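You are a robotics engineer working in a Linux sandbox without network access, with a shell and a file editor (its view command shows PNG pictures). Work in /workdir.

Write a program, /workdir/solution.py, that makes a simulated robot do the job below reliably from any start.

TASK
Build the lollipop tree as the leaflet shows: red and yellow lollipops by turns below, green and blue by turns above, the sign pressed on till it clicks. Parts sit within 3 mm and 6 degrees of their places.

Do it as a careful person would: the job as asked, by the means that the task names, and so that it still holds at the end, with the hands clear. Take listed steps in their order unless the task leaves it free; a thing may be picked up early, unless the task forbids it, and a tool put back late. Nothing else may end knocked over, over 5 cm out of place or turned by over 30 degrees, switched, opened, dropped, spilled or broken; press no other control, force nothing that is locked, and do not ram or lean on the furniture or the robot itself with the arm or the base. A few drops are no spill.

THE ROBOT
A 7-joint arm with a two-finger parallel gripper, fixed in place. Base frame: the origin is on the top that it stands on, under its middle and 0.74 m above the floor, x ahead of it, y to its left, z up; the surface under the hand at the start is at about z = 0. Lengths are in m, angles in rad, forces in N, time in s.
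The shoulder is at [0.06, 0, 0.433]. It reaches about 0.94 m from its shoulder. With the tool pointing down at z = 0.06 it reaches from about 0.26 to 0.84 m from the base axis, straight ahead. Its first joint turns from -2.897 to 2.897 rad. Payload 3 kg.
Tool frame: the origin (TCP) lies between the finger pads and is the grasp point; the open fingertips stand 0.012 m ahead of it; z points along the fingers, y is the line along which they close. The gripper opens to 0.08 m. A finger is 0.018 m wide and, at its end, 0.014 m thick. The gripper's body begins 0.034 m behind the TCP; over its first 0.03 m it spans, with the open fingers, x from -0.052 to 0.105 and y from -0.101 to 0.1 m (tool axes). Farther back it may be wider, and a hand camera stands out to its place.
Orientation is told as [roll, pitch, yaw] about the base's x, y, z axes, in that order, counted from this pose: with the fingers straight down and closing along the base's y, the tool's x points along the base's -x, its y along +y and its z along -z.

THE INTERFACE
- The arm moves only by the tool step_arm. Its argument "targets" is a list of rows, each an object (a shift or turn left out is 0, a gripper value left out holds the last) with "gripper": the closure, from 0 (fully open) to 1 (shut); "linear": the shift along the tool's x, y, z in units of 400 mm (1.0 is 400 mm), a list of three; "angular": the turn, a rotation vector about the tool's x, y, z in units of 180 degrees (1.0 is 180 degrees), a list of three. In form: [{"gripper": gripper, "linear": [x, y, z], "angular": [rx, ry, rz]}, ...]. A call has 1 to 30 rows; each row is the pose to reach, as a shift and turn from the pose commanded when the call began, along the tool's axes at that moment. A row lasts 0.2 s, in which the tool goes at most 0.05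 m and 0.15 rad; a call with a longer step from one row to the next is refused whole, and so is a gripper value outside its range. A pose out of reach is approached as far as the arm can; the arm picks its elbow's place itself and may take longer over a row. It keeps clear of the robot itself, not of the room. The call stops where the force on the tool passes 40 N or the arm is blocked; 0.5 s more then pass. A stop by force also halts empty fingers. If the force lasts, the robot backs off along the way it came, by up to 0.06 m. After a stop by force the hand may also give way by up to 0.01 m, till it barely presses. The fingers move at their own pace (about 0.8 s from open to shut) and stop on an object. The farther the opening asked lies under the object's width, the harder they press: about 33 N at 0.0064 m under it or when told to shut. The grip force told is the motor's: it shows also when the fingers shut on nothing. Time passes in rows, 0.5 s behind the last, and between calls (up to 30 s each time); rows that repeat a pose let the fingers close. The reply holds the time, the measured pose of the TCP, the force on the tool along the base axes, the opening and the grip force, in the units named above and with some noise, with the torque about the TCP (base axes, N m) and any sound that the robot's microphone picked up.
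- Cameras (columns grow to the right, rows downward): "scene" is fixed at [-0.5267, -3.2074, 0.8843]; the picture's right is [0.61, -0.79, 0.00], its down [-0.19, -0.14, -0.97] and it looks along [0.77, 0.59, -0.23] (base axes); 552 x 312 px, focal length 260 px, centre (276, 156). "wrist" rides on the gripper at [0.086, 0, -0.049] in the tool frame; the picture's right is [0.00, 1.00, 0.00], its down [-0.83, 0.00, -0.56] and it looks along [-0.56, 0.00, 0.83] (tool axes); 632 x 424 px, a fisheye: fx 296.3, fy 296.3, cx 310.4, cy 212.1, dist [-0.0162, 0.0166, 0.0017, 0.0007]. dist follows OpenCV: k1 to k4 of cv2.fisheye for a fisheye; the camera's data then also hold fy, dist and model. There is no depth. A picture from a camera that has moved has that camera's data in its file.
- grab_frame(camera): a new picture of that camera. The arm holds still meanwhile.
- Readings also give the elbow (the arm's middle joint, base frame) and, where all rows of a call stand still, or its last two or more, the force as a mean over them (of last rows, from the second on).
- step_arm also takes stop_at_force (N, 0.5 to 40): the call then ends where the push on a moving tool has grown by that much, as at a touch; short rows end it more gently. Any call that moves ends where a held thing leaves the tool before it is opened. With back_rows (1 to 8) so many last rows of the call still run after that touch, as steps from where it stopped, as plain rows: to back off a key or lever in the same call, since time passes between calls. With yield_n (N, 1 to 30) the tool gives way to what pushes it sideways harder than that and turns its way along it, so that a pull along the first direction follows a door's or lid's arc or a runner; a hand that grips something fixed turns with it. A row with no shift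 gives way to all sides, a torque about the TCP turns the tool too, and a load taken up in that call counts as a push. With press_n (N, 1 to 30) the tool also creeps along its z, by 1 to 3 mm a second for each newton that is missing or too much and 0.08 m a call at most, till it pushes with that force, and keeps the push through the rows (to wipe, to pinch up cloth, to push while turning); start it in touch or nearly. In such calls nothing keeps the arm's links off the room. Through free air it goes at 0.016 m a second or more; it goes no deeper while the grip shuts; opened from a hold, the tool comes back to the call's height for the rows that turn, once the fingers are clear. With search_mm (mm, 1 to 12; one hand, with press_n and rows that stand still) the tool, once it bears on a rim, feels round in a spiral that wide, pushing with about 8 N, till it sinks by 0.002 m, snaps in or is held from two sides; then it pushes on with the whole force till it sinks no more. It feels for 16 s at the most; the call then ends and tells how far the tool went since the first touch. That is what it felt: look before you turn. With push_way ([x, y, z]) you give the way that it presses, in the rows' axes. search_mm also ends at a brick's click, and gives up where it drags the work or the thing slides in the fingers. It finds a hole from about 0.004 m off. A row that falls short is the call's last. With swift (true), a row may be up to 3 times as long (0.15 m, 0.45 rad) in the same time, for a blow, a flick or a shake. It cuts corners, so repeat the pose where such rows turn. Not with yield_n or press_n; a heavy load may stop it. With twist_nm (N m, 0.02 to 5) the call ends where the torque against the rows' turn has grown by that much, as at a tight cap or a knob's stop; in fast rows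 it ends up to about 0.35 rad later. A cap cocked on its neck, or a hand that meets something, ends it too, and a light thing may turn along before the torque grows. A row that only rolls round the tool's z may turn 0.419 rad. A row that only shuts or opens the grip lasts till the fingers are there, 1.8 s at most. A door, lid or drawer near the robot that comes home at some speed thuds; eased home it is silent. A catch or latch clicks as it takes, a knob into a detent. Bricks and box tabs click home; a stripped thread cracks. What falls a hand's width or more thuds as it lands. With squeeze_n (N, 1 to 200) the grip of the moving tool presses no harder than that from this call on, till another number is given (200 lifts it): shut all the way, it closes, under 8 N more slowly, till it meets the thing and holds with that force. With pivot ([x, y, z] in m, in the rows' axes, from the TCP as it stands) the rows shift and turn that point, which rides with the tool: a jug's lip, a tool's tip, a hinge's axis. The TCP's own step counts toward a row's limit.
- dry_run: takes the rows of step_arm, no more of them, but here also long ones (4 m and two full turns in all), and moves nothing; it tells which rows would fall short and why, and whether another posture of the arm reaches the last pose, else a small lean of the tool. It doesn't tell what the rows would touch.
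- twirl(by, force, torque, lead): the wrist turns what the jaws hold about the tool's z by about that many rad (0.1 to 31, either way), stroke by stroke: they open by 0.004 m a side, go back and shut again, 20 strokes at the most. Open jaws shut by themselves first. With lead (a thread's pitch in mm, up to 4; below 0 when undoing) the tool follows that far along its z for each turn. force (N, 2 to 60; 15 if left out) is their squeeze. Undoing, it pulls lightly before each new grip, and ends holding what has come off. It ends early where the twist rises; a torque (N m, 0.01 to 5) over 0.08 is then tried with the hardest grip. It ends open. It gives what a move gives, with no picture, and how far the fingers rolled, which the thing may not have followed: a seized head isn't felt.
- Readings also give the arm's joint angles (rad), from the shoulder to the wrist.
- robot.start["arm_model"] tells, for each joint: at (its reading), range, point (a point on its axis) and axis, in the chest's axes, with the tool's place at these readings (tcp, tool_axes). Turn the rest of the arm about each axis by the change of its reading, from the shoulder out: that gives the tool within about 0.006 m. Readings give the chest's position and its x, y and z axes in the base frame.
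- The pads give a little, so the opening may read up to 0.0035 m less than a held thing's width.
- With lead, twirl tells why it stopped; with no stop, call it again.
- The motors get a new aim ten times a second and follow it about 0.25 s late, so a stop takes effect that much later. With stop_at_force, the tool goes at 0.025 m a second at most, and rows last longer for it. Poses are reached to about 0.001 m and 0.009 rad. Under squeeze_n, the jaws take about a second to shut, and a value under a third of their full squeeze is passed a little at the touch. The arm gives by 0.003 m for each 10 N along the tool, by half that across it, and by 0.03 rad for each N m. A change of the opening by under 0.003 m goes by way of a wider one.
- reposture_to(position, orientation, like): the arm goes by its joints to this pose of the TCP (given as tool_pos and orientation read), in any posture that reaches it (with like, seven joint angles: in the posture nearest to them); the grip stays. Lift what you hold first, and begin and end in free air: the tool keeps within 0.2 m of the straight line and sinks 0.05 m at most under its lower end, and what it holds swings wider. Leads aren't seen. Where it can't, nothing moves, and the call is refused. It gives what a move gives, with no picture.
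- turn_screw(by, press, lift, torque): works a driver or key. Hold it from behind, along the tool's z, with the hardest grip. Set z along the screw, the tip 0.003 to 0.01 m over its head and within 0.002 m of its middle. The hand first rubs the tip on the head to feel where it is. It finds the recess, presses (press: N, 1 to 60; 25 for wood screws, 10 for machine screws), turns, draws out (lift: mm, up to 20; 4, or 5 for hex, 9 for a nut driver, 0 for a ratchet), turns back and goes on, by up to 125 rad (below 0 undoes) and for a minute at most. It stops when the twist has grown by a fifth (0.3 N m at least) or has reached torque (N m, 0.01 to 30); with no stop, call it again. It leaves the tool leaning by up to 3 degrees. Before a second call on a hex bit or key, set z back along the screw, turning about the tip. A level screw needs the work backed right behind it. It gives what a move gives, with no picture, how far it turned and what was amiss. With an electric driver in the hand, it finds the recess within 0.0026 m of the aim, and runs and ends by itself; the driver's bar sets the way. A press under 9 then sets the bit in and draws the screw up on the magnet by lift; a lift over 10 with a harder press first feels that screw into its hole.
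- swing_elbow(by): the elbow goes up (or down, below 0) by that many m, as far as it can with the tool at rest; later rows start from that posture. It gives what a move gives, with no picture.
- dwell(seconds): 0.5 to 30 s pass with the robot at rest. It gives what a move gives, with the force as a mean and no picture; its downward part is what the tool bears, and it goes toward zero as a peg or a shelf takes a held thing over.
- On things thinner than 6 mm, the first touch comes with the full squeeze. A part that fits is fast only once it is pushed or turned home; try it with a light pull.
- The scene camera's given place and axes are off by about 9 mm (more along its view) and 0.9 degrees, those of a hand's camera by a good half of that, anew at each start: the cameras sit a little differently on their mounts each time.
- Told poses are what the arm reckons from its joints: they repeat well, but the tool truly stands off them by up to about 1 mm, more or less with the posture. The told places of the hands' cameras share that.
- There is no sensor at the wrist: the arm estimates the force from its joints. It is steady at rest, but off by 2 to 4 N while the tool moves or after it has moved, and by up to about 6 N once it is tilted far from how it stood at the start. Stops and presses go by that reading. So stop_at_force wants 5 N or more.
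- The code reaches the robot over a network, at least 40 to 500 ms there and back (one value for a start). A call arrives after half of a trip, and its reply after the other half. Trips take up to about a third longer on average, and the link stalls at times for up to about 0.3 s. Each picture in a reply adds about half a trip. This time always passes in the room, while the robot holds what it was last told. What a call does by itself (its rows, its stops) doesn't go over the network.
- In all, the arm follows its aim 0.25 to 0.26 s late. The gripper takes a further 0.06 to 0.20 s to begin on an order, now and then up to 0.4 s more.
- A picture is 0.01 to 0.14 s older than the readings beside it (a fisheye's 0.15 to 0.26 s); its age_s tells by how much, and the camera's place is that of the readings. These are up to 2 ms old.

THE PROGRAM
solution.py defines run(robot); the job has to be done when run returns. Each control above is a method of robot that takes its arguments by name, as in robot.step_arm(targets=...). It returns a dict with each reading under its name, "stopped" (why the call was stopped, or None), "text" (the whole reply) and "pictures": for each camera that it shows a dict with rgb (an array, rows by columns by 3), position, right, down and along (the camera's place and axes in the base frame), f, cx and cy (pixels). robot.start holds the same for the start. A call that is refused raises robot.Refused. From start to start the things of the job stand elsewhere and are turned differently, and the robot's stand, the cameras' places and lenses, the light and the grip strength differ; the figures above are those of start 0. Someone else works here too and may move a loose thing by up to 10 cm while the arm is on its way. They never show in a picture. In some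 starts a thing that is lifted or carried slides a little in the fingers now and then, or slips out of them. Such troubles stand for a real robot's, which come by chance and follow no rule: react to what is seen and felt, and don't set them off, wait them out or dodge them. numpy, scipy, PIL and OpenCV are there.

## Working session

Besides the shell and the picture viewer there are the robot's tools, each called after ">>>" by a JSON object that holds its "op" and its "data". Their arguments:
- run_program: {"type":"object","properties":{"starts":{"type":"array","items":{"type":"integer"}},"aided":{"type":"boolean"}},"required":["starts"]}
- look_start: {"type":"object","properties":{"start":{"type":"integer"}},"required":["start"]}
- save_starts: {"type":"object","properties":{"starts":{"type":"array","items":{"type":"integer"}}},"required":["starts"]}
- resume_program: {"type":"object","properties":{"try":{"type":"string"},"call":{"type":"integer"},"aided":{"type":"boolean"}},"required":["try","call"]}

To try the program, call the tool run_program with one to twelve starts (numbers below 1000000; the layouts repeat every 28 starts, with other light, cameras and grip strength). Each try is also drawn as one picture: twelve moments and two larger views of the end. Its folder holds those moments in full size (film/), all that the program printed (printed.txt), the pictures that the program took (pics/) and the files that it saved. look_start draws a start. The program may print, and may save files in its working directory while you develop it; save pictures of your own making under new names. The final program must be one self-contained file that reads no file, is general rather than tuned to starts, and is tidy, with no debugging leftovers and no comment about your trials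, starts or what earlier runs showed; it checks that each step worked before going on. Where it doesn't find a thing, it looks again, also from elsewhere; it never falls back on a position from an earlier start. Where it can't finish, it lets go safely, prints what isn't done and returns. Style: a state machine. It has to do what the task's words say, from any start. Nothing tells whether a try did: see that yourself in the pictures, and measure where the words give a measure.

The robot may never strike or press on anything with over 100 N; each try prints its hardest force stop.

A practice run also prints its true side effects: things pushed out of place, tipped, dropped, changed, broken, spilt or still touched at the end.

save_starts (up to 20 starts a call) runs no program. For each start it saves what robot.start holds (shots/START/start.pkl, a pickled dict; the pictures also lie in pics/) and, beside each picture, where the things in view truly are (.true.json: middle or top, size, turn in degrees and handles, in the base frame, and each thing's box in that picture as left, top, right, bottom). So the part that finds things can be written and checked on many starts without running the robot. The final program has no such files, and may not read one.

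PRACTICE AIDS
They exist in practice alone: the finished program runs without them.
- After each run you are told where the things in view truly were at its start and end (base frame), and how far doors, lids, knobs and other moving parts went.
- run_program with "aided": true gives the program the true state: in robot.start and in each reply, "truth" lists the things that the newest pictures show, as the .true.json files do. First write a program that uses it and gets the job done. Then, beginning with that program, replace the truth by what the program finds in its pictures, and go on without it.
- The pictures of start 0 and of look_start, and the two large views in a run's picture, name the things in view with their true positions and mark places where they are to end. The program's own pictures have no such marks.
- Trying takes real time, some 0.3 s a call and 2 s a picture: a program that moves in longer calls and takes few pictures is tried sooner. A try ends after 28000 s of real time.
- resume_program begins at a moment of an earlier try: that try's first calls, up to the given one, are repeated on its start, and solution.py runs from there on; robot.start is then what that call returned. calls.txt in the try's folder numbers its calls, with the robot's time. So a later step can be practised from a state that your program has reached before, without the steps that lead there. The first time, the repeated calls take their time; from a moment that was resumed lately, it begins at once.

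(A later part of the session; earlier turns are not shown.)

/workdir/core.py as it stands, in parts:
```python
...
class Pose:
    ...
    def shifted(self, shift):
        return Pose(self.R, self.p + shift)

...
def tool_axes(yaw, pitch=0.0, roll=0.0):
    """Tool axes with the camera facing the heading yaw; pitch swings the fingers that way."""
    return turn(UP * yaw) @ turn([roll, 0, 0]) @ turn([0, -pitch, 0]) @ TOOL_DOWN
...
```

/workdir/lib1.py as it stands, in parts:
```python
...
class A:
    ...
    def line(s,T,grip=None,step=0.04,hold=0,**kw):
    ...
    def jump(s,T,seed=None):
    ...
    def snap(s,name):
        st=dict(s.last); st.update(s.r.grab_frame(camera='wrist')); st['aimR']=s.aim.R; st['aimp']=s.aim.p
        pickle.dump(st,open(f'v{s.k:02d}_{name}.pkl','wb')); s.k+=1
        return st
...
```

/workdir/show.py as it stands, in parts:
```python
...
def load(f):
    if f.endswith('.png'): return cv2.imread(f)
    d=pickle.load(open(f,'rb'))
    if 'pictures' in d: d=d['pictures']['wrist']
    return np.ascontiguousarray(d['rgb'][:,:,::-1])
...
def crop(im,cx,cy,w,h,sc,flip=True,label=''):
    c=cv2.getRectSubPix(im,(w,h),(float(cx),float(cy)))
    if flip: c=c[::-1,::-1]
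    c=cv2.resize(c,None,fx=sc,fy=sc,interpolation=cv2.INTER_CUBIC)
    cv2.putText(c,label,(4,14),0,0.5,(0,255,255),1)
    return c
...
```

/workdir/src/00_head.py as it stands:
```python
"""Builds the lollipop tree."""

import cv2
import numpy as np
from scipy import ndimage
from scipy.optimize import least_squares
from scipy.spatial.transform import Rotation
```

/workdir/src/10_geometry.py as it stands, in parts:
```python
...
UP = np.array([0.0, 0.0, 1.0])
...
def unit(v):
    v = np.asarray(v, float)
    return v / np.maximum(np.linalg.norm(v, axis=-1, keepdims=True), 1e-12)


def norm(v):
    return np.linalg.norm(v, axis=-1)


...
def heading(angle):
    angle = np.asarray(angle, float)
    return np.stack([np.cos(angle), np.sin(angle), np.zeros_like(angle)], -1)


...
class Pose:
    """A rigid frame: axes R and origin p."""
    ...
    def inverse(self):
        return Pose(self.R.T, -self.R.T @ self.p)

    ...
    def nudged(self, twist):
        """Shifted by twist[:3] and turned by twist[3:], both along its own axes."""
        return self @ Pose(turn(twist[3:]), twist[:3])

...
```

View /workdir/tmp/m1.png

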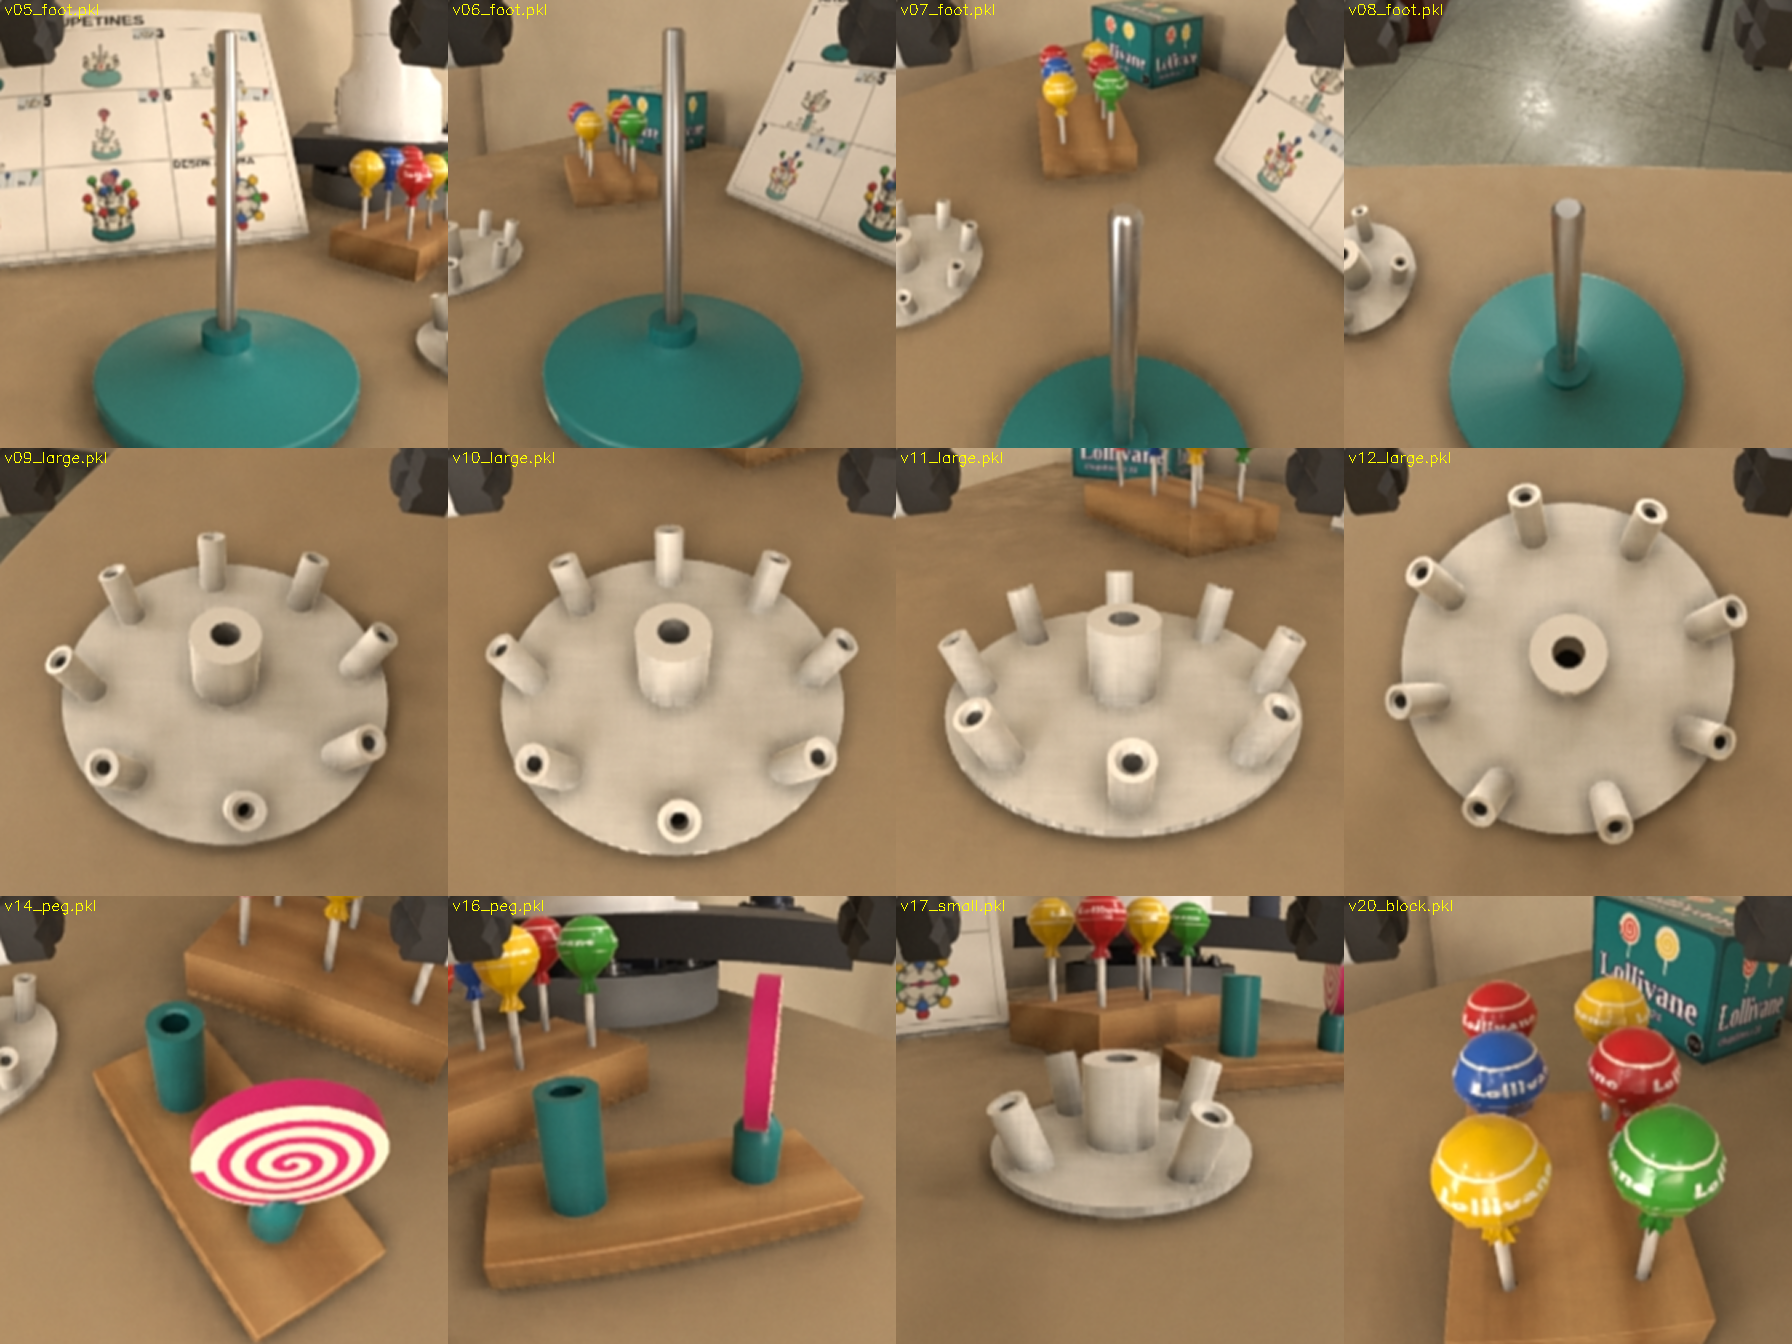

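```bash
cd /workdir; cat > src/30_camera.py <<'EOF'
# ---------------------------------------------------------------- camera

class View:
    """A picture of the wrist camera. `mount` holds the twist that corrects its told pose."""

    def __init__(self, picture, mount):
        self.rgb = np.asarray(picture['rgb'], np.float32)
        u, _, vt = np.linalg.svd(np.array([picture['right'], picture['down'], picture['along']]).T)
        self.told = Pose(u @ vt, picture['position'])
        self.focal = np.array([picture['f'], picture.get('fy', picture['f'])])
        self.centre = np.array([picture['cx'], picture['cy']])
        self.dist = np.array(picture.get('dist', np.zeros(4)))
        self.mount = mount
        self.size = np.array(self.rgb.shape[1::-1])

    @property
    def pose(self):
        return self.told.nudged(self.mount)

    def _bend(self, theta):
        return theta * (1 + np.polyval(np.append(self.dist[::-1], 0), theta * theta))

    def project(self, points, pose=None):
        local = (self.pose if pose is None else pose).inverse()(points)
        radius = np.maximum(norm(local[..., :2]), 1e-9)
        theta = np.minimum(np.arctan2(radius, local[..., 2]), 1.6)
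        return local[..., :2] * (self._bend(theta) / radius)[..., None] * self.focal + self.centre

    def rays(self, pixels):
        flat = (np.asarray(pixels, float) - self.centre) / self.focal
        radius = np.maximum(norm(flat), 1e-9)
        grid = np.linspace(0, 1.6, 400)
        theta = np.interp(radius, self._bend(grid), grid)
        local = np.concatenate([flat * (np.sin(theta) / radius)[..., None], np.cos(theta)[..., None]], -1)
        return local @ self.pose.R.T

    def at_height(self, pixels, z):
        rays, eye = self.rays(pixels), self.pose.p
        return eye + rays * ((z - eye[2]) / np.minimum(rays[..., 2], -1e-3))[..., None]

    def inside(self, pixels, border=3):
        return (np.all((pixels > border) & (pixels < self.size - 1 - border), -1)
                & (norm((pixels - self.centre) / self.focal) < 1.03))

    def sample(self, pixels, image=None):
        image = self.rgb if image is None else image
        flat = np.asarray(pixels, np.float32).reshape(-1, 2)
        count = len(flat)
        block = np.resize(flat, (count // 1024 + 1, 1024, 2))
        values = cv2.remap(image, block, None, cv2.INTER_LINEAR, borderMode=cv2.BORDER_REPLICATE)
        return values.reshape((-1,) + image.shape[2:])[:count].reshape(np.shape(pixels)[:-1] + image.shape[2:])
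EOF
cat > geomfit.py <<'EOF'
from core import *
import pickle,glob,show
def drum_outline(c,ax,L,r,eye,nc=48,ns=6):
    ax=unit(ax); e1=unit(np.cross(ax,[0.31,0.2,0.9]) if abs(ax[2])<0.999 else np.cross(ax,[1,0,0])); e2=np.cross(ax,e1)
    a=np.arange(nc)*2*np.pi/nc; rad=np.cos(a)[:,None]*e1+np.sin(a)[:,None]*e2; tan=np.cross(ax,rad)
    P=[];T=[];O=[];V=[]
    for h,s in((0,-1),(L,1)):
        p=c+ax*h+r*rad; v=eye-p
        cap=(v@ax)*s>0; side=(v*rad).sum(1)>0
        P.append(p);T.append(tan);O.append(rad+s*ax);V.append(cap!=side)
    v=eye-c; v=v-ax*(v@ax); d=norm(v); u=v/d; w=np.cross(ax,u); k=min(r/d,1)
    for s in(-1,1):
        o=u*k+s*w*np.sqrt(1-k*k); hs=(np.arange(ns)+0.5)/ns*L
        P.append(c+o*r+hs[:,None]*ax);T.append(np.tile(ax,(ns,1)));O.append(np.tile(o,(ns,1)));V.append(np.full(ns,k<1))
    return [np.concatenate(x) for x in(P,T,O,V)]
def hole_outline(c,ax,r,eye,nc=16):
    ax=unit(ax); e1=unit(np.cross(ax,[0.31,0.2,0.9]) if abs(ax[2])<0.999 else np.cross(ax,[1,0,0])); e2=np.cross(ax,e1)
    a=np.arange(nc)*2*np.pi/nc; rad=np.cos(a)[:,None]*e1+np.sin(a)[:,None]*e2
    return [c+r*rad,np.cross(ax,rad),-rad,np.full(nc,unit(eye-c)@ax>0.6)]
def hits(drums,P,D,t0,t1,shrink):
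    hit=np.zeros(len(P),bool)
    for c,ax,L,r in drums:
        ax=unit(ax); q=P-c; h=q@ax; dh=D@ax; dh=np.where(abs(dh)<1e-9,1e-9,dh)
        qr=q-h[:,None]*ax; dr=D-dh[:,None]*ax
        A=np.maximum((dr*dr).sum(1),1e-12);B=(qr*dr).sum(1);C=(qr*qr).sum(1)-(r-shrink)**2
        disc=B*B-A*C; s=np.sqrt(np.maximum(disc,0))
        ta=(shrink-h)/dh; tb=(L-shrink-h)/dh
        lo=np.maximum(np.maximum((-B-s)/A,np.minimum(ta,tb)),t0); hi=np.minimum(np.minimum((-B+s)/A,np.maximum(ta,tb)),t1)
        hit|=(disc>0)&(hi>lo)
    return hit
def search(v,px,nrm,w,rng):
    ts=np.arange(-rng-2,rng+2.01,0.5); tg=nrm[:,::-1]*[1,-1]
    prof=sum(v.sample(px[:,None]+ts[None,:,None]*nrm[:,None]+k*tg[:,None]) for k in(-1,0,1))/3
    g=ndimage.gaussian_filter1d(prof,1.4,axis=1,order=1)*2
    s=np.maximum(-(g*w[:,None]).sum(2),0); un=norm(w)==0; s[un]=norm(g[un])/1.7
    sc=s*np.exp(-0.5*(ts/rng)**2); pk=(s[:,1:-1]>=s[:,:-2])&(s[:,1:-1]>=s[:,2:]); sc=sc[:,1:-1]*pk
    i=sc.argmax(1)+1; n=np.arange(len(px)); a,b,c=s[n,i-1],s[n,i],s[n,i+1]
    off=ts[i]+0.25*(a-c)/np.minimum(a-2*b+c,-1e-6)
    return off,b*(sc.max(1)>0)
LUM=np.array([.3,.4,.3])
def tier(P,pre,n,eye):
    g=lambda k:P[pre+k] if pre+k in P else P[k]
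    o=np.array([g('x'),g('y'),P['z0']])
    drums=[(o,UP,g('th'),g('R')),(o,UP,g('H'),g('hr'))]; holes=[(o+UP*g('H'),UP,g('bore'))]
    for k in range(n):
        hd=heading(g('yaw')+k*2*np.pi/n); ax=hd*np.sin(g('tilt'))+UP*np.cos(g('tilt')); top=o+hd*g('sr')+UP*g('sz')
        drums.append((top-ax*0.022,ax,0.022,g('so'))); holes.append((top,ax,g('si')))
    out=[]
    for j,d in enumerate(drums):
        x=drum_outline(*d,eye,nc=64 if j==0 else 24,ns=1 if j==0 else 8); m=len(x[0])
        D=unit(eye-x[0]); x[3]=x[3]&~hits(drums,x[0],D,0,1,0.0003)
        back=hits(drums[:j]+drums[j+1:],x[0],D,-1,0,-0.001)
        if j>=2: x[3][:24]=False; x[3]&=x[0][:,2]>0.012
        if j==1: x[3]&=x[0][:,2]>0.012
        if j==0: x[3]&=~back
        out.append(x+[np.where(back[:,None],0,np.tile([0,.4,.6],(m,1)))])
    for h in holes:
        x=hole_outline(*h,eye); out.append(x+[np.tile(LUM,(16,1))])
    return [np.concatenate(c) for c in zip(*out)]
TEAL=np.array([-1,.3,.3])
def foot(P,eye):
    o=np.array([P['Fx'],P['Fy'],P['z0']])
    drums=[(o,UP,P['Fth'],P['FR']),(o,UP,P['FH'],P['Fpr'])]
    a=drum_outline(*drums[0],eye,nc=96,ns=1); a[3]&=~hits(drums[1:],a[0],unit(eye-a[0]),0,1,-0.002)
    a.append(np.tile(TEAL,(len(a[0]),1)))
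    b=drum_outline(*drums[1],eye,nc=16,ns=40); b[3]&=(b[0][:,2]>0.05); b[3][16:32]&=(b[2][16:32]@unit((o-eye)*[1,1,0])>0.8)
    b.append(np.zeros((len(b[0]),3)))
    return [np.concatenate(c) for c in zip(a,b)]
def run(P,free,obs,rngs,out=None):
    def setp(x):
        for k,val in zip(free,x): P[k]=val
        for v,_ in obs: v.mount=np.array([P[f'm{i}'] for i in range(6)])
    for rng in rngs:
        setp([P[k] for k in free]); M=[]
        for v,fn in obs:
            p,t,o,vis,w=fn(P,v.pose.p); px=v.project(p); tg=unit(v.project(p+1e-4*t)-px); n=tg[:,::-1]*[1,-1]
            n*=np.sign(((v.project(p+1e-4*o)-px)*n).sum(1))[:,None]
            off,s=search(v,px,n,w,rng); ok=vis&v.inside(px)&(s>3)&(px[:,1]<290+100*(abs(px[:,0]-310)<100))
            M.append((ok,(px+off[:,None]*n)[ok],n[ok],np.minimum(s[ok]/12,1)))
        def res(x):
            setp(x)
            return np.concatenate([((v.project(fn(P,v.pose.p)[0][ok])-e)*n).sum(1)*w for (v,fn),(ok,e,n,w) in zip(obs,M)])
        r=least_squares(res,[P[k] for k in free],loss='cauchy',f_scale=max(rng/5,0.4),x_scale=1e-3,max_nfev=6,diff_step=None)
        setp(r.x); print(rng,len(r.fun),np.median(abs(r.fun)).round(3),flush=True)
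    if out:
        ims=[]
        for (v,fn),(ok,e,n,w) in zip(obs,M):
            px=v.project(fn(P,v.pose.p)[0][ok]); rr=((px-e)*n).sum(1)
            A=n*w[:,None]; sh=np.linalg.lstsq(A[abs(rr)<1.5],(rr*w)[abs(rr)<1.5],rcond=None)[0]; print('  shift px',sh.round(2),'dist',norm(fn(P,v.pose.p)[0].mean(0)-v.pose.p).round(3))
            im=cv2.resize(v.rgb[:,:,::-1].astype(np.uint8),None,fx=3,fy=3,interpolation=cv2.INTER_CUBIC)
            for q,x in zip(px,rr): cv2.circle(im,tuple(np.round(q*3+1).astype(int)),1,(0,200,0) if abs(x)<0.8 else (0,0,255),-1)
            c=px.mean(0)*3; ims.append(show.crop(im,c[0],c[1],640,640,1))
        return ims
def V(f):
    d=pickle.load(open(f,'rb')); v=View(d['pictures']['wrist'],np.zeros(6)); v.d=d; return v
if __name__=='__main__':
    vs=[V(f) for f in sorted(glob.glob('runs/006_start2/v*.pkl'))]; v5=[V(f) for f in sorted(glob.glob('runs/005_start2/v*.pkl'))]
    P=dict(z0=0,Lx=.725,Ly=-.277,Lyaw=np.radians(163),Sx=.47,Sy=.032,Syaw=np.radians(135),th=.004,LR=.065,SR=.044,H=.034,hr=.013,bore=.0053,tilt=.44,Lsr=.064,Ssr=.043,sz=.025,so=.0055,si=.0025,Fx=.531,Fy=-.127,Fth=.015,FR=.072,FH=.185,Fpr=.005,**{f'm{i}':0. for i in range(6)})
    L=lambda P,e:tier(P,'L',8,e); S=lambda P,e:tier(P,'S',4,e)
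    of=[(v,foot) for v in vs[:9]]; ot=[(v,L) for v in vs[9:14]]+[(v,S) for v in vs[17:20]+v5[:3]]
    m=[f'm{i}' for i in range(6)]
    run(P,m+['Fth'],of,[12,8,5]); print({k:round(P[k],4) for k in m+['Fth']})
    run(P,m+['Fth','LR','SR'],of+ot,[8,5])
    run(P,m+['Fth','LR','SR','Lsr','Ssr','sz','hr','Lyaw','Syaw'],of+ot,[5,3])
    ims=run(P,[k for k in P if k not in('z0',)],of+ot,[3,2,2],out=True)
    print({k:round(float(x),5) for k,x in P.items()})
    pickle.dump(P,open('tmp/P.pkl','wb'))
    show.grid([ims[i] for i in (1,6,10,11,12,14)],3)
EOF
cat src/00_head.py src/10_geometry.py src/20_kinematics.py src/30_camera.py > core.py; time python3 geomfit.py
```

```text
12 1362 0.771
8 1369 0.72
5 1369 0.672
{'m0': np.float64(0.002), 'm1': np.float64(-0.0034), 'm2': np.float64(-0.006), 'm3': np.float64(0.003), 'm4': np.float64(-0.0054), 'm5': np.float64(0.0049), 'Fth': np.float64(0.0139)}
8 4311 1.064
5 4335 0.896
5 4342 0.791
3 4413 0.733
3 4430 0.412
2 4424 0.275
2 4320 0.272
  shift px [-0.11  0.17] dist 0.37
  shift px [-0.01 -0.02] dist 0.325
  shift px [0.18 0.02] dist 0.325
  shift px [ 0.04 -0.09] dist 0.325
  shift px [ 0.18 -0.05] dist 0.324
  shift px [ 0.04 -0.04] dist 0.252
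  shift px [-0.07 -0.56] dist 0.256
  shift px [0.14 0.48] dist 0.26
  shift px [-0.07  0.03] dist 0.276
  shift px [ 0.01 -0.07] dist 0.184
  shift px [-0.36  0.03] dist 0.174
  shift px [0.36 0.11] dist 0.174
  shift px [-0.02 -0.01] dist 0.174
  shift px [ 0.06 -0.07] dist 0.174
  shift px [ 0.17 -0.19] dist 0.165
  shift px [-0.07  0.02] dist 0.165
  shift px [ 0.03 -0.09] dist 0.165
  shift px [-0.16 -0.13] dist 0.175
  shift px [0.04 0.11] dist 0.156
  shift px [-0.06  0.02] dist 0.175
{'z0': 0.0, 'Lx': 0.72517, 'Ly': -0.27629, 'Lyaw': 2.83355, 'Sx': 0.47012, 'Sy': 0.03244, 'Syaw': 2.35307, 'th': 0.00482, 'LR': 0.06793, 'SR': 0.04607, 'H': 0.03395, 'hr': 0.01299, 'bore': 0.0052, 'tilt': 0.37398, 'Lsr': 0.06339, 'Ssr': 0.04235, 'sz': 0.0269, 'so': 0.00623, 'si': 0.00237, 'Fx': 0.53062, 'Fy': -0.12607, 'Fth': 0.01478, 'FR': 0.07132, 'FH': 0.12966, 'Fpr': 0.00474, 'm0': 0.00158, 'm1': -0.00422, 'm2': -0.0038, 'm3': 0.00074, 'm4': -0.00357, 'm5': 0.00167}
real	0m51.712s
user	0m53.989s
sys	0m0.360s
```

View /workdir/tmp/m1.png

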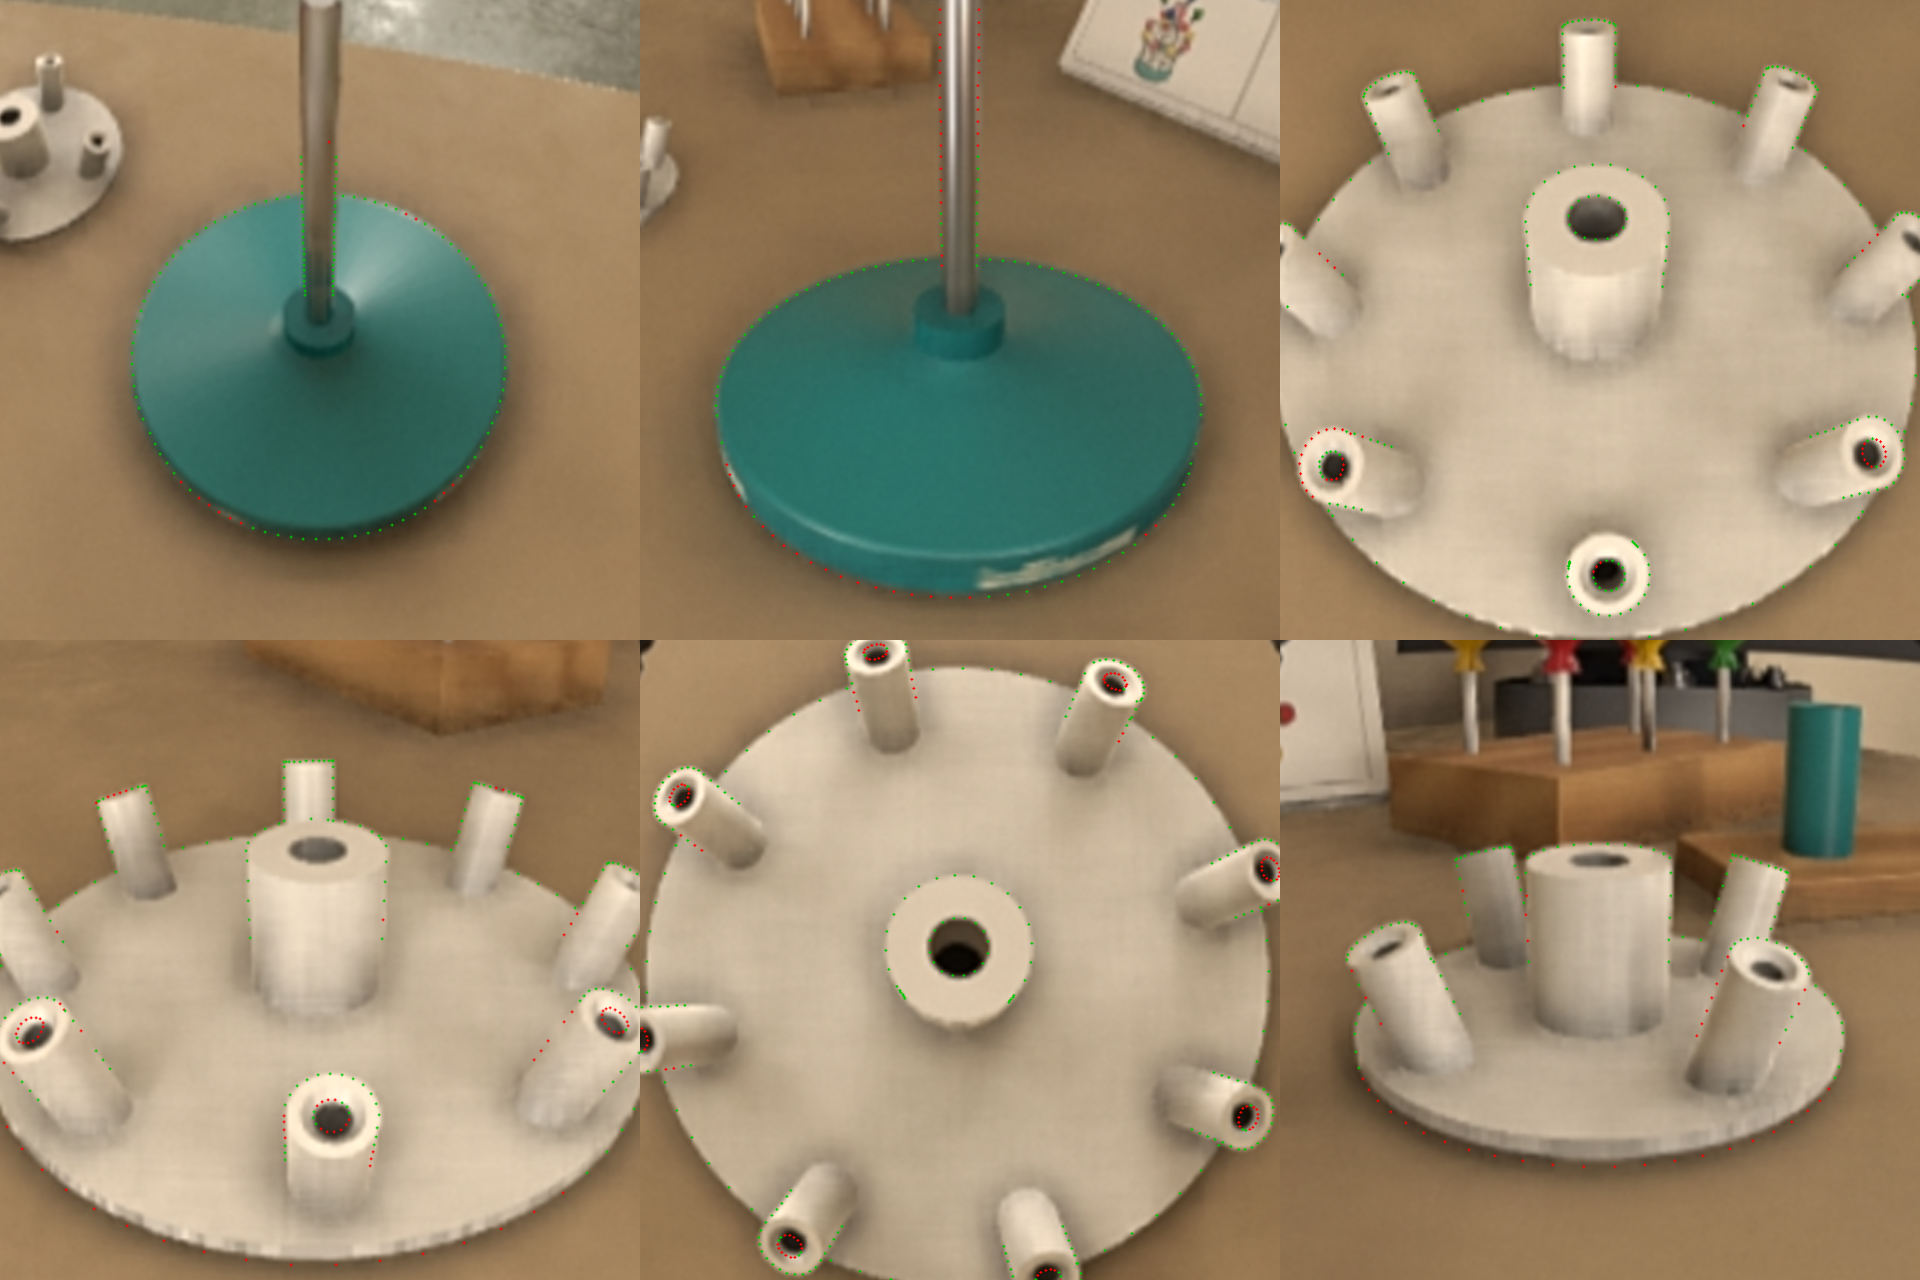

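```bash
cd /workdir; python3 - <<'EOF'
import re
s=open('geomfit.py').read()
s=s.replace("drums=[(o,UP,g('th'),g('R')),(o,UP,g('H'),g('hr'))]","drums=[(o+UP*g('b0'),UP,g('th')-g('b0'),g('R')),(o+UP*0.002,UP,g('H')-0.002,g('hr'))]")
s=s.replace("holes.append((top,ax,g('si')))","holes.append((top-ax*g('rec'),ax,g('si')))")
s=s.replace("unit(eye-c)@ax>0.6","unit(eye-c)@ax>0.7")
s=s[:s.index("if __name__")]
s+='''
def ball_outline(c,r,eye,n=32):
    v=eye-c; d=norm(v); u=v/d; e1=unit(np.cross(u,[0.01,0,1])); e2=np.cross(u,e1); a=np.arange(n)*2*np.pi/n
    rad=np.cos(a)[:,None]*e1+np.sin(a)[:,None]*e2; k=r/d
    return [c+r*(u*k+rad*np.sqrt(1-k*k)),np.cross(u,rad),rad,np.ones(n,bool)]
def spacer(P,eye):
    o=np.array([P['Px'],P['Py'],P['Pb']]); d=(o,UP,P['Pt']-P['Pb'],P['Pr'])
    a=drum_outline(*d,eye,nc=24,ns=12); a.append(np.tile(TEAL,(len(a[0]),1)))
    h=hole_outline(o+UP*d[2],UP,P['Pi'],eye)+[np.tile(LUM,(16,1))]
    return [np.concatenate(c) for c in zip(a,h)]
def sign(P,eye):
    o=np.array([P['Gx'],P['Gy'],P['Gb']]); nrm=heading(P['Gyaw']+np.pi/2)
    ds=[(o,UP,P['Gt']-P['Gb'],P['Gr']),(o*[1,1,0]+UP*P['Gc']-nrm*P['Gw']/2,nrm,P['Gw'],P['GR'])]
    a=drum_outline(*ds[0],eye,nc=24,ns=8); a[3]&=~hits(ds,a[0],unit(eye-a[0]),0,1,0.0003); a.append(np.tile(TEAL,(len(a[0]),1)))
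    b=drum_outline(*ds[1],eye,nc=48,ns=2); b[3]&=~hits(ds,b[0],unit(eye-b[0]),0,1,0.0003); b.append(np.zeros((len(b[0]),3)))
    return [np.concatenate(c) for c in zip(a,b)]
def lolly(P,k,eye):
    c=np.array([P[f'B{k}x'],P[f'B{k}y'],P['Bz']])
    a=ball_outline(c,P['Br'],eye); a[3]&=a[2][:,2]>-0.5
    b=drum_outline(c*[1,1,0]+UP*0.032,UP,0.025,P['Bs'],eye,nc=4,ns=8); b[3][:8]=False
    b[3]&=~hits([(c-UP*0.016,UP,0.032,0.018)],b[0],unit(eye-b[0]),0,1,0)
    return [np.concatenate(c) for c in zip(a+[np.zeros((32,3))],b+[np.tile([0,.2,.8],(24,1))])]
if __name__=='__main__':
    vs=[V(f) for f in sorted(glob.glob('runs/006_start2/v*.pkl'))]; v5=[V(f) for f in sorted(glob.glob('runs/005_start2/v*.pkl'))]
    P=pickle.load(open('tmp/P.pkl','rb')); P.update(FH=0.183,rec=0.0015,b0=0.001,Ltilt=0.37,Stilt=0.37)
    L=lambda P,e:tier(P,'L',8,e); S=lambda P,e:tier(P,'S',4,e)
    of=[(v,foot) for v in vs[:9]]; ot=[(v,L) for v in vs[9:14]]+[(v,S) for v in vs[17:20]+v5[:3]]
    m=[f'm{i}' for i in range(6)]
    run(P,[k for k in P if k not in('z0','FH','tilt')],of+ot,[3,2,2])
    print({k:round(float(x),5) for k,x in P.items()})
    P.update(Px=.36,Py=.082,Pb=.012,Pt=.056,Pr=.011,Pi=.0055,Gx=.3316,Gy=.146,Gyaw=np.radians(174),Gb=.012,Gt=.032,Gr=.0095,Gc=.062,Gw=.008,GR=.028,Bz=.0895,Br=.0155,Bs=.002)
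    pv=vs[14:17]+v5[4:6]
    op=[(v,spacer) for v in pv]+[(v,sign) for v in pv]
    run(P,['Px','Py','Gx','Gy','Gyaw'],op,[10,6])
    ims=run(P,[k for k in P if k[0] in 'PG'],op,[4,3,2],out=True)
    ob=[]
    for k,(x,y) in enumerate([(.565,-.456),(.613,-.443),(.32,-.004),(.28,.022),(.24,.051)]):
        P[f'B{k}x']=x;P[f'B{k}y']=y
        for v in ([vs[20],vs[21],vs[7]] if k<2 else [vs[16],vs[17],v5[5],v5[6]]): ob.append((v,lambda P,e,k=k:lolly(P,k,e)))
    im2=run(P,[k for k in P if k[0] in 'B'],ob,[4,3,2],out=True)
    print({k:round(float(x),5) for k,x in P.items() if k[0] in 'PGB'})
    pickle.dump(P,open('tmp/P2.pkl','wb'))
    show.grid([i[140:500,140:500] for i in [ims[2],ims[5],ims[7],ims[9],im2[0],im2[1],im2[10],im2[11]]],4)
'''
open('geomfit.py','w').write(s)
EOF
time python3 geomfit.py | grep -v shift
```

```text
3 4292 0.209
2 4303 0.196
2 4321 0.193
{'z0': 0.0, 'Lx': 0.72517, 'Ly': -0.27627, 'Lyaw': 2.83405, 'Sx': 0.47014, 'Sy': 0.03247, 'Syaw': 2.35325, 'th': 0.00483, 'LR': 0.06776, 'SR': 0.04593, 'H': 0.03371, 'hr': 0.01298, 'bore': 0.00535, 'tilt': 0.37398, 'Lsr': 0.06313, 'Ssr': 0.04218, 'sz': 0.027, 'so': 0.00619, 'si': 0.00254, 'Fx': 0.53064, 'Fy': -0.1261, 'Fth': 0.01509, 'FR': 0.07111, 'FH': 0.183, 'Fpr': 0.00473, 'm0': 0.0016, 'm1': -0.00414, 'm2': -0.00321, 'm3': 0.00095, 'm4': -0.00363, 'm5': 0.00138, 'rec': 0.00178, 'b0': 0.00175, 'Ltilt': 0.356, 'Stilt': 0.35103}
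10 675 0.626
6 675 0.52
4 675 0.234
3 675 0.206
2 675 0.19
4 623 0.529
3 622 0.436
2 622 0.406
{'Px': 0.36027, 'Py': 0.08228, 'Pb': 0.0119, 'Pt': 0.056, 'Pr': 0.01056, 'Pi': 0.00586, 'Gx': 0.33157, 'Gy': 0.146, 'Gyaw': 3.03895, 'Gb': 0.01171, 'Gt': 0.03197, 'Gr': 0.00908, 'Gc': 0.06188, 'Gw': 0.00821, 'GR': 0.02791, 'Bz': 0.08906, 'Br': 0.01614, 'Bs': 0.00222, 'B0x': 0.56484, 'B0y': -0.45534, 'B1x': 0.61309, 'B1y': -0.44225, 'B2x': 0.32008, 'B2y': -0.00185, 'B3x': 0.27966, 'B3y': 0.0233, 'B4x': 0.24042, 'B4y': 0.05213}
real	0m45.005s
user	0m46.187s
sys	0m0.213s
```

View /workdir/tmp/m1.png

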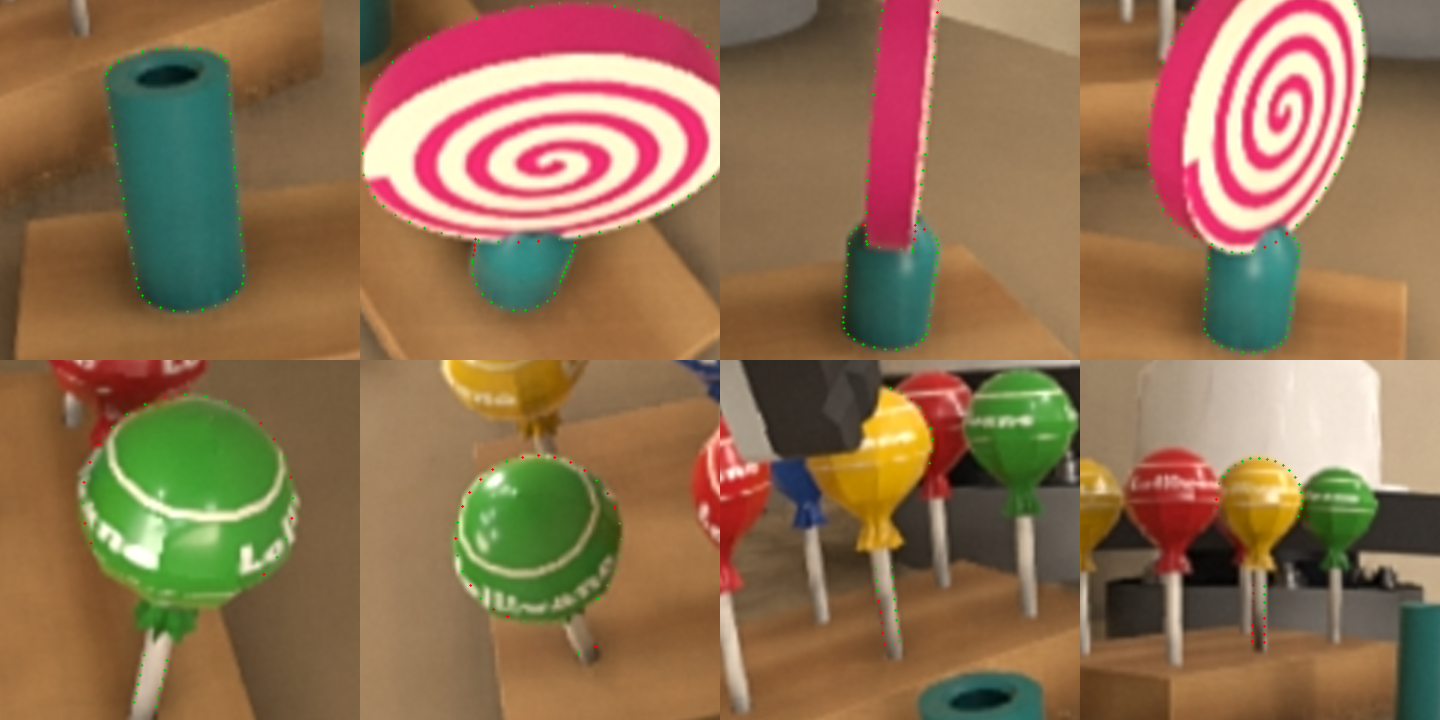

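```bash
cd /workdir; cat >> lib1.py <<'EOF'
    def brief(s,tag):
        l=s.last
        extra={k:l[k] for k in l if k not in ('stopped','text','clock','tool_pos','orientation','contact_force','moment','finger_gap','grip_force','joint angles','elbow','chest position','chest axes','truth','pictures','taken','mean force',"joints allow a turn about the tool's z of")}
        print(tag,l['clock'],l['tool_pos'],'F',l['contact_force'],l.get('mean force'),'gap',l['finger_gap'],l['grip_force'],l['stopped'],extra)
    def grip(s,g,**kw):
        s.last=s.r.step_arm(targets=[{'gripper':g}],**kw); s.brief('grip')
    def truth(s,name):
        st=s.snap(name)
        for t in st.get('truth',[]):
            if 'lolli' not in t['name'] or t['tilt']>3: print('   ',t['name'],t['centre'],t['yaw'],t['tilt'],t['foot_top_z'])
EOF
cat core.py lib1.py > solution.py; cat >> solution.py <<'EOF'
def run(robot):
    a=A(robot)
    off=np.array([-0.0004,-0.00045,0])
    F=np.array([0.53064,-0.1261,0])+off
    def carry(p,yaw,z,gap,zhi,zlo,name,yaw2=None):
        T=Pose(tool_axes(yaw),np.array([p[0],p[1],z])+off)
        a.line(a.aim.shifted(UP*max(0,0.28-a.aim.p[2])))
        a.jump(T.shifted(UP*(0.28-z)))
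        a.line(T.shifted(UP*0.04),grip=1-gap/0.08); a.line(T,step=0.01,hold=2); a.brief('at'); a.snap(name+'_pre')
        a.grip(1.0)
        a.line(T.shifted(UP*0.03),step=0.01); a.line(T.shifted(UP*(0.28-z)),hold=2); a.brief('lifted'); a.truth(name+'_held')
        R=tool_axes(yaw if yaw2 is None else yaw2)
        a.jump(Pose(R,F+UP*0.28)); a.line(Pose(R,F+UP*zhi),hold=3); a.brief('over'); a.truth(name+'_over')
        a.line(Pose(R,F+UP*zlo),step=0.005,stop_at_force=6); a.brief('down'); a.truth(name+'_down')
    def release(name):
        a.grip(0.4); a.line(a.aim.shifted(UP*0.1),hold=1); a.brief('up'); a.truth(name+'_done')
    carry([0.72517,-0.27627],-0.3,0.034,0.042,0.185+0.034+0.005,0.153,'L'); release('L')
    carry([0.36027,0.08228],2.0,0.054,0.04,0.185+0.042+0.005,0.153,'P'); release('P')
    carry([0.47014,0.03247],0.0,0.034,0.042,0.185+0.034+0.005,0.14,'S'); release('S')
    carry([0.33157,0.146],3.039,0.078,0.03,0.185+0.066+0.005,0.22,'G')
    a.line(a.aim.shifted(-UP*0.015),step=0.002,stop_at_force=25); a.brief('press'); a.truth('G_pressed')
    release('G')
EOF
```

```text
(no output)
```

>>> {"op": "run_program", "data": {"starts": [2], "aided": true}}

```text
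start 2: the program ran to its end; ended at 101 s after 70 calls; force stops 1, the hardest at 44 N; side effects: none; picture: runs/007_start2/film.png
truly, at the start (base frame, m): tree foot middle [0.531, -0.127, 0.093], turned 154.0 degrees; large lollipop middle [0.638, -0.536, 0.055], turned 105.0 degrees; large lollipop middle [0.28, 0.022, 0.055], turned -174.0 degrees; large lollipop middle [0.577, -0.502, 0.055], turned -175.0 degrees; large lollipop middle [0.291, -0.045, 0.055], turned -94.0 degrees; large lollipop middle [0.212, 0.009, 0.055], turned -54.0 degrees; large lollipop middle [0.613, -0.443, 0.055], turned -55.0 degrees; large lollipop middle [0.32, -0.004, 0.055], turned 26.0 degrees; large lollipop middle [0.589, -0.549, 0.055], turned 25.0 degrees; large tier middle [0.725, -0.277, 0.017], turned 163.0 degrees; large lollipop middle [0.24, 0.051, 0.055], turned 146.0 degrees; large lollipop middle [0.625, -0.491, 0.055], turned 145.0 degrees; large lollipop middle [0.565, -0.456, 0.055], turned -175.0 degrees; large lollipop middle [0.252, -0.018, 0.055], turned -94.0 degrees; small tier middle [0.47, 0.032, 0.017], turned 135.0 degrees; spacer tube middle [0.36, 0.082, 0.034], turned 114.0 degrees
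truly, at the end (base frame, m): tree foot middle [0.531, -0.127, 0.093], turned 154.0 degrees; large lollipop middle [0.638, -0.536, 0.055], turned 105.0 degrees; large lollipop middle [0.271, 0.016, 0.055], turned -168.0 degrees; large lollipop middle [0.577, -0.502, 0.055], turned -175.0 degrees; large lollipop middle [0.282, -0.051, 0.055], turned -93.0 degrees; large lollipop middle [0.203, 0.001, 0.055], turned -53.0 degrees; large lollipop middle [0.613, -0.443, 0.055], turned -55.0 degrees; large lollipop middle [0.31, -0.009, 0.055], turned 27.0 degrees; large lollipop middle [0.589, -0.549, 0.055], turned 25.0 degrees; large tier middle [0.531, -0.127, 0.057], turned 159.0 degrees; large lollipop middle [0.23, 0.043, 0.055], turned 147.0 degrees; large lollipop middle [0.625, -0.491, 0.055], turned 145.0 degrees; large lollipop middle [0.565, -0.456, 0.055], turned -175.0 degrees; large lollipop middle [0.243, -0.025, 0.055], turned -94.0 degrees; small tier middle [0.531, -0.127, 0.135], turned 135.0 degrees; swirl sign middle [0.531, -0.127, 0.208], turned 174.0 degrees
.1266, 0.2351] F [-3.5, -1.0, -0.6] None gap 0.0075 33.1 stopped in row 6: the force on the tool changed by as much as was asked; the commanded pose now lies on the row's line, as far along as the tool got {'heard': 'snap', 'stops so far': '1, the hardest at 44 N', 'stopped in row 6': "the force on the tool changed by as much as was asked; the commanded pose now lies on the row's line, as far along as the tool got"}
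    tree foot [0.531, -0.127, 0.093] 154.0 0 [0.0, 0.185]
    large tier [0.531, -0.127, 0.057] 159.0 0 [0.04, 0.074]
    small tier [0.531, -0.127, 0.135] 135.0 0 [0.118, 0.152]
    spacer tube [0.531, -0.127, 0.096] 110.0 0 [0.074, 0.118]
STOP clock: 97.3
tool_pos: [0.5307, -0.127, 0.2361]
orientation: [0.0, -0.004, 3.04]
contact_force: [-2.0, -0.2, 2.7]
moment: [0.09, 0.08, -0.14]
finger_gap: 0.0075
grip_force: 33.2
joint angles: [-0.106, 0.166, -0.152, 2.44, 0.047, 0.541, -3.339]
elbow: [0.191, -0.027, 0.7311]
joints allow a turn about the tool's z of: [6.109, -0.349]
chest position: [0.0002, 0.0001, 0.4331]
chest axes: [[1.0, 0.0, 0.0], [0.0, 1.0, 0.0], [0.0, 0.0, 1.0]]
heard: pop
stops so far: 1, the hardest at 44 N
stopped in row 7: the force on the tool changed by as much as was asked; the commanded pose now lies on the row's line, as far along as the tool got
press 97.3 [0.5307, -0.127, 0.2361] F [-2.0, -0.2, 2.7] None gap 0.0075 33.2 stopped in row 7: the force on the tool changed by as much as was asked; the commanded pose now lies on the row's line, as far along as the tool got {'heard': 'pop', 'stops so far': '1, the hardest at 44 N', 'stopped in row 7': "the force on the tool changed by as much as was asked; the commanded pose now lies on the row's line, as far along as the tool got"}
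    tree foot [0.531, -0.127, 0.093] 154.0 0 [0.0, 0.185]
    large tier [0.531, -0.127, 0.057] 159.0 0 [0.04, 0.074]
    small tier [0.531, -0.127, 0.135] 135.0 0 [0.118, 0.152]
    spacer tube [0.531, -0.127, 0.096] 110.0 0 [0.074, 0.118]
grip 98.8 [0.53, -0.1268, 0.2353] F [-1.5, -1.7, 0.3] [-1.75, -1.51, 0.45] gap 0.0476 0.0 None {'heard': 'snap', 'stops so far': '1, the hardest at 44 N'}
up 100.2 [0.5298, -0.1268, 0.3352] F [-0.8, -1.7, 1.5] None gap 0.0476 0.0 None {'stops so far': '1, the hardest at 44 N'}
    tree foot [0.531, -0.127, 0.093] 154.0 0 [0.0, 0.185]
    large tier [0.531, -0.127, 0.057] 159.0 0 [0.04, 0.074]
    small tier [0.531, -0.127, 0.135] 135.0 0 [0.118, 0.152]
    spacer tube [0.531, -0.127, 0.096] 110.0 0 [0.074, 0.118]
```

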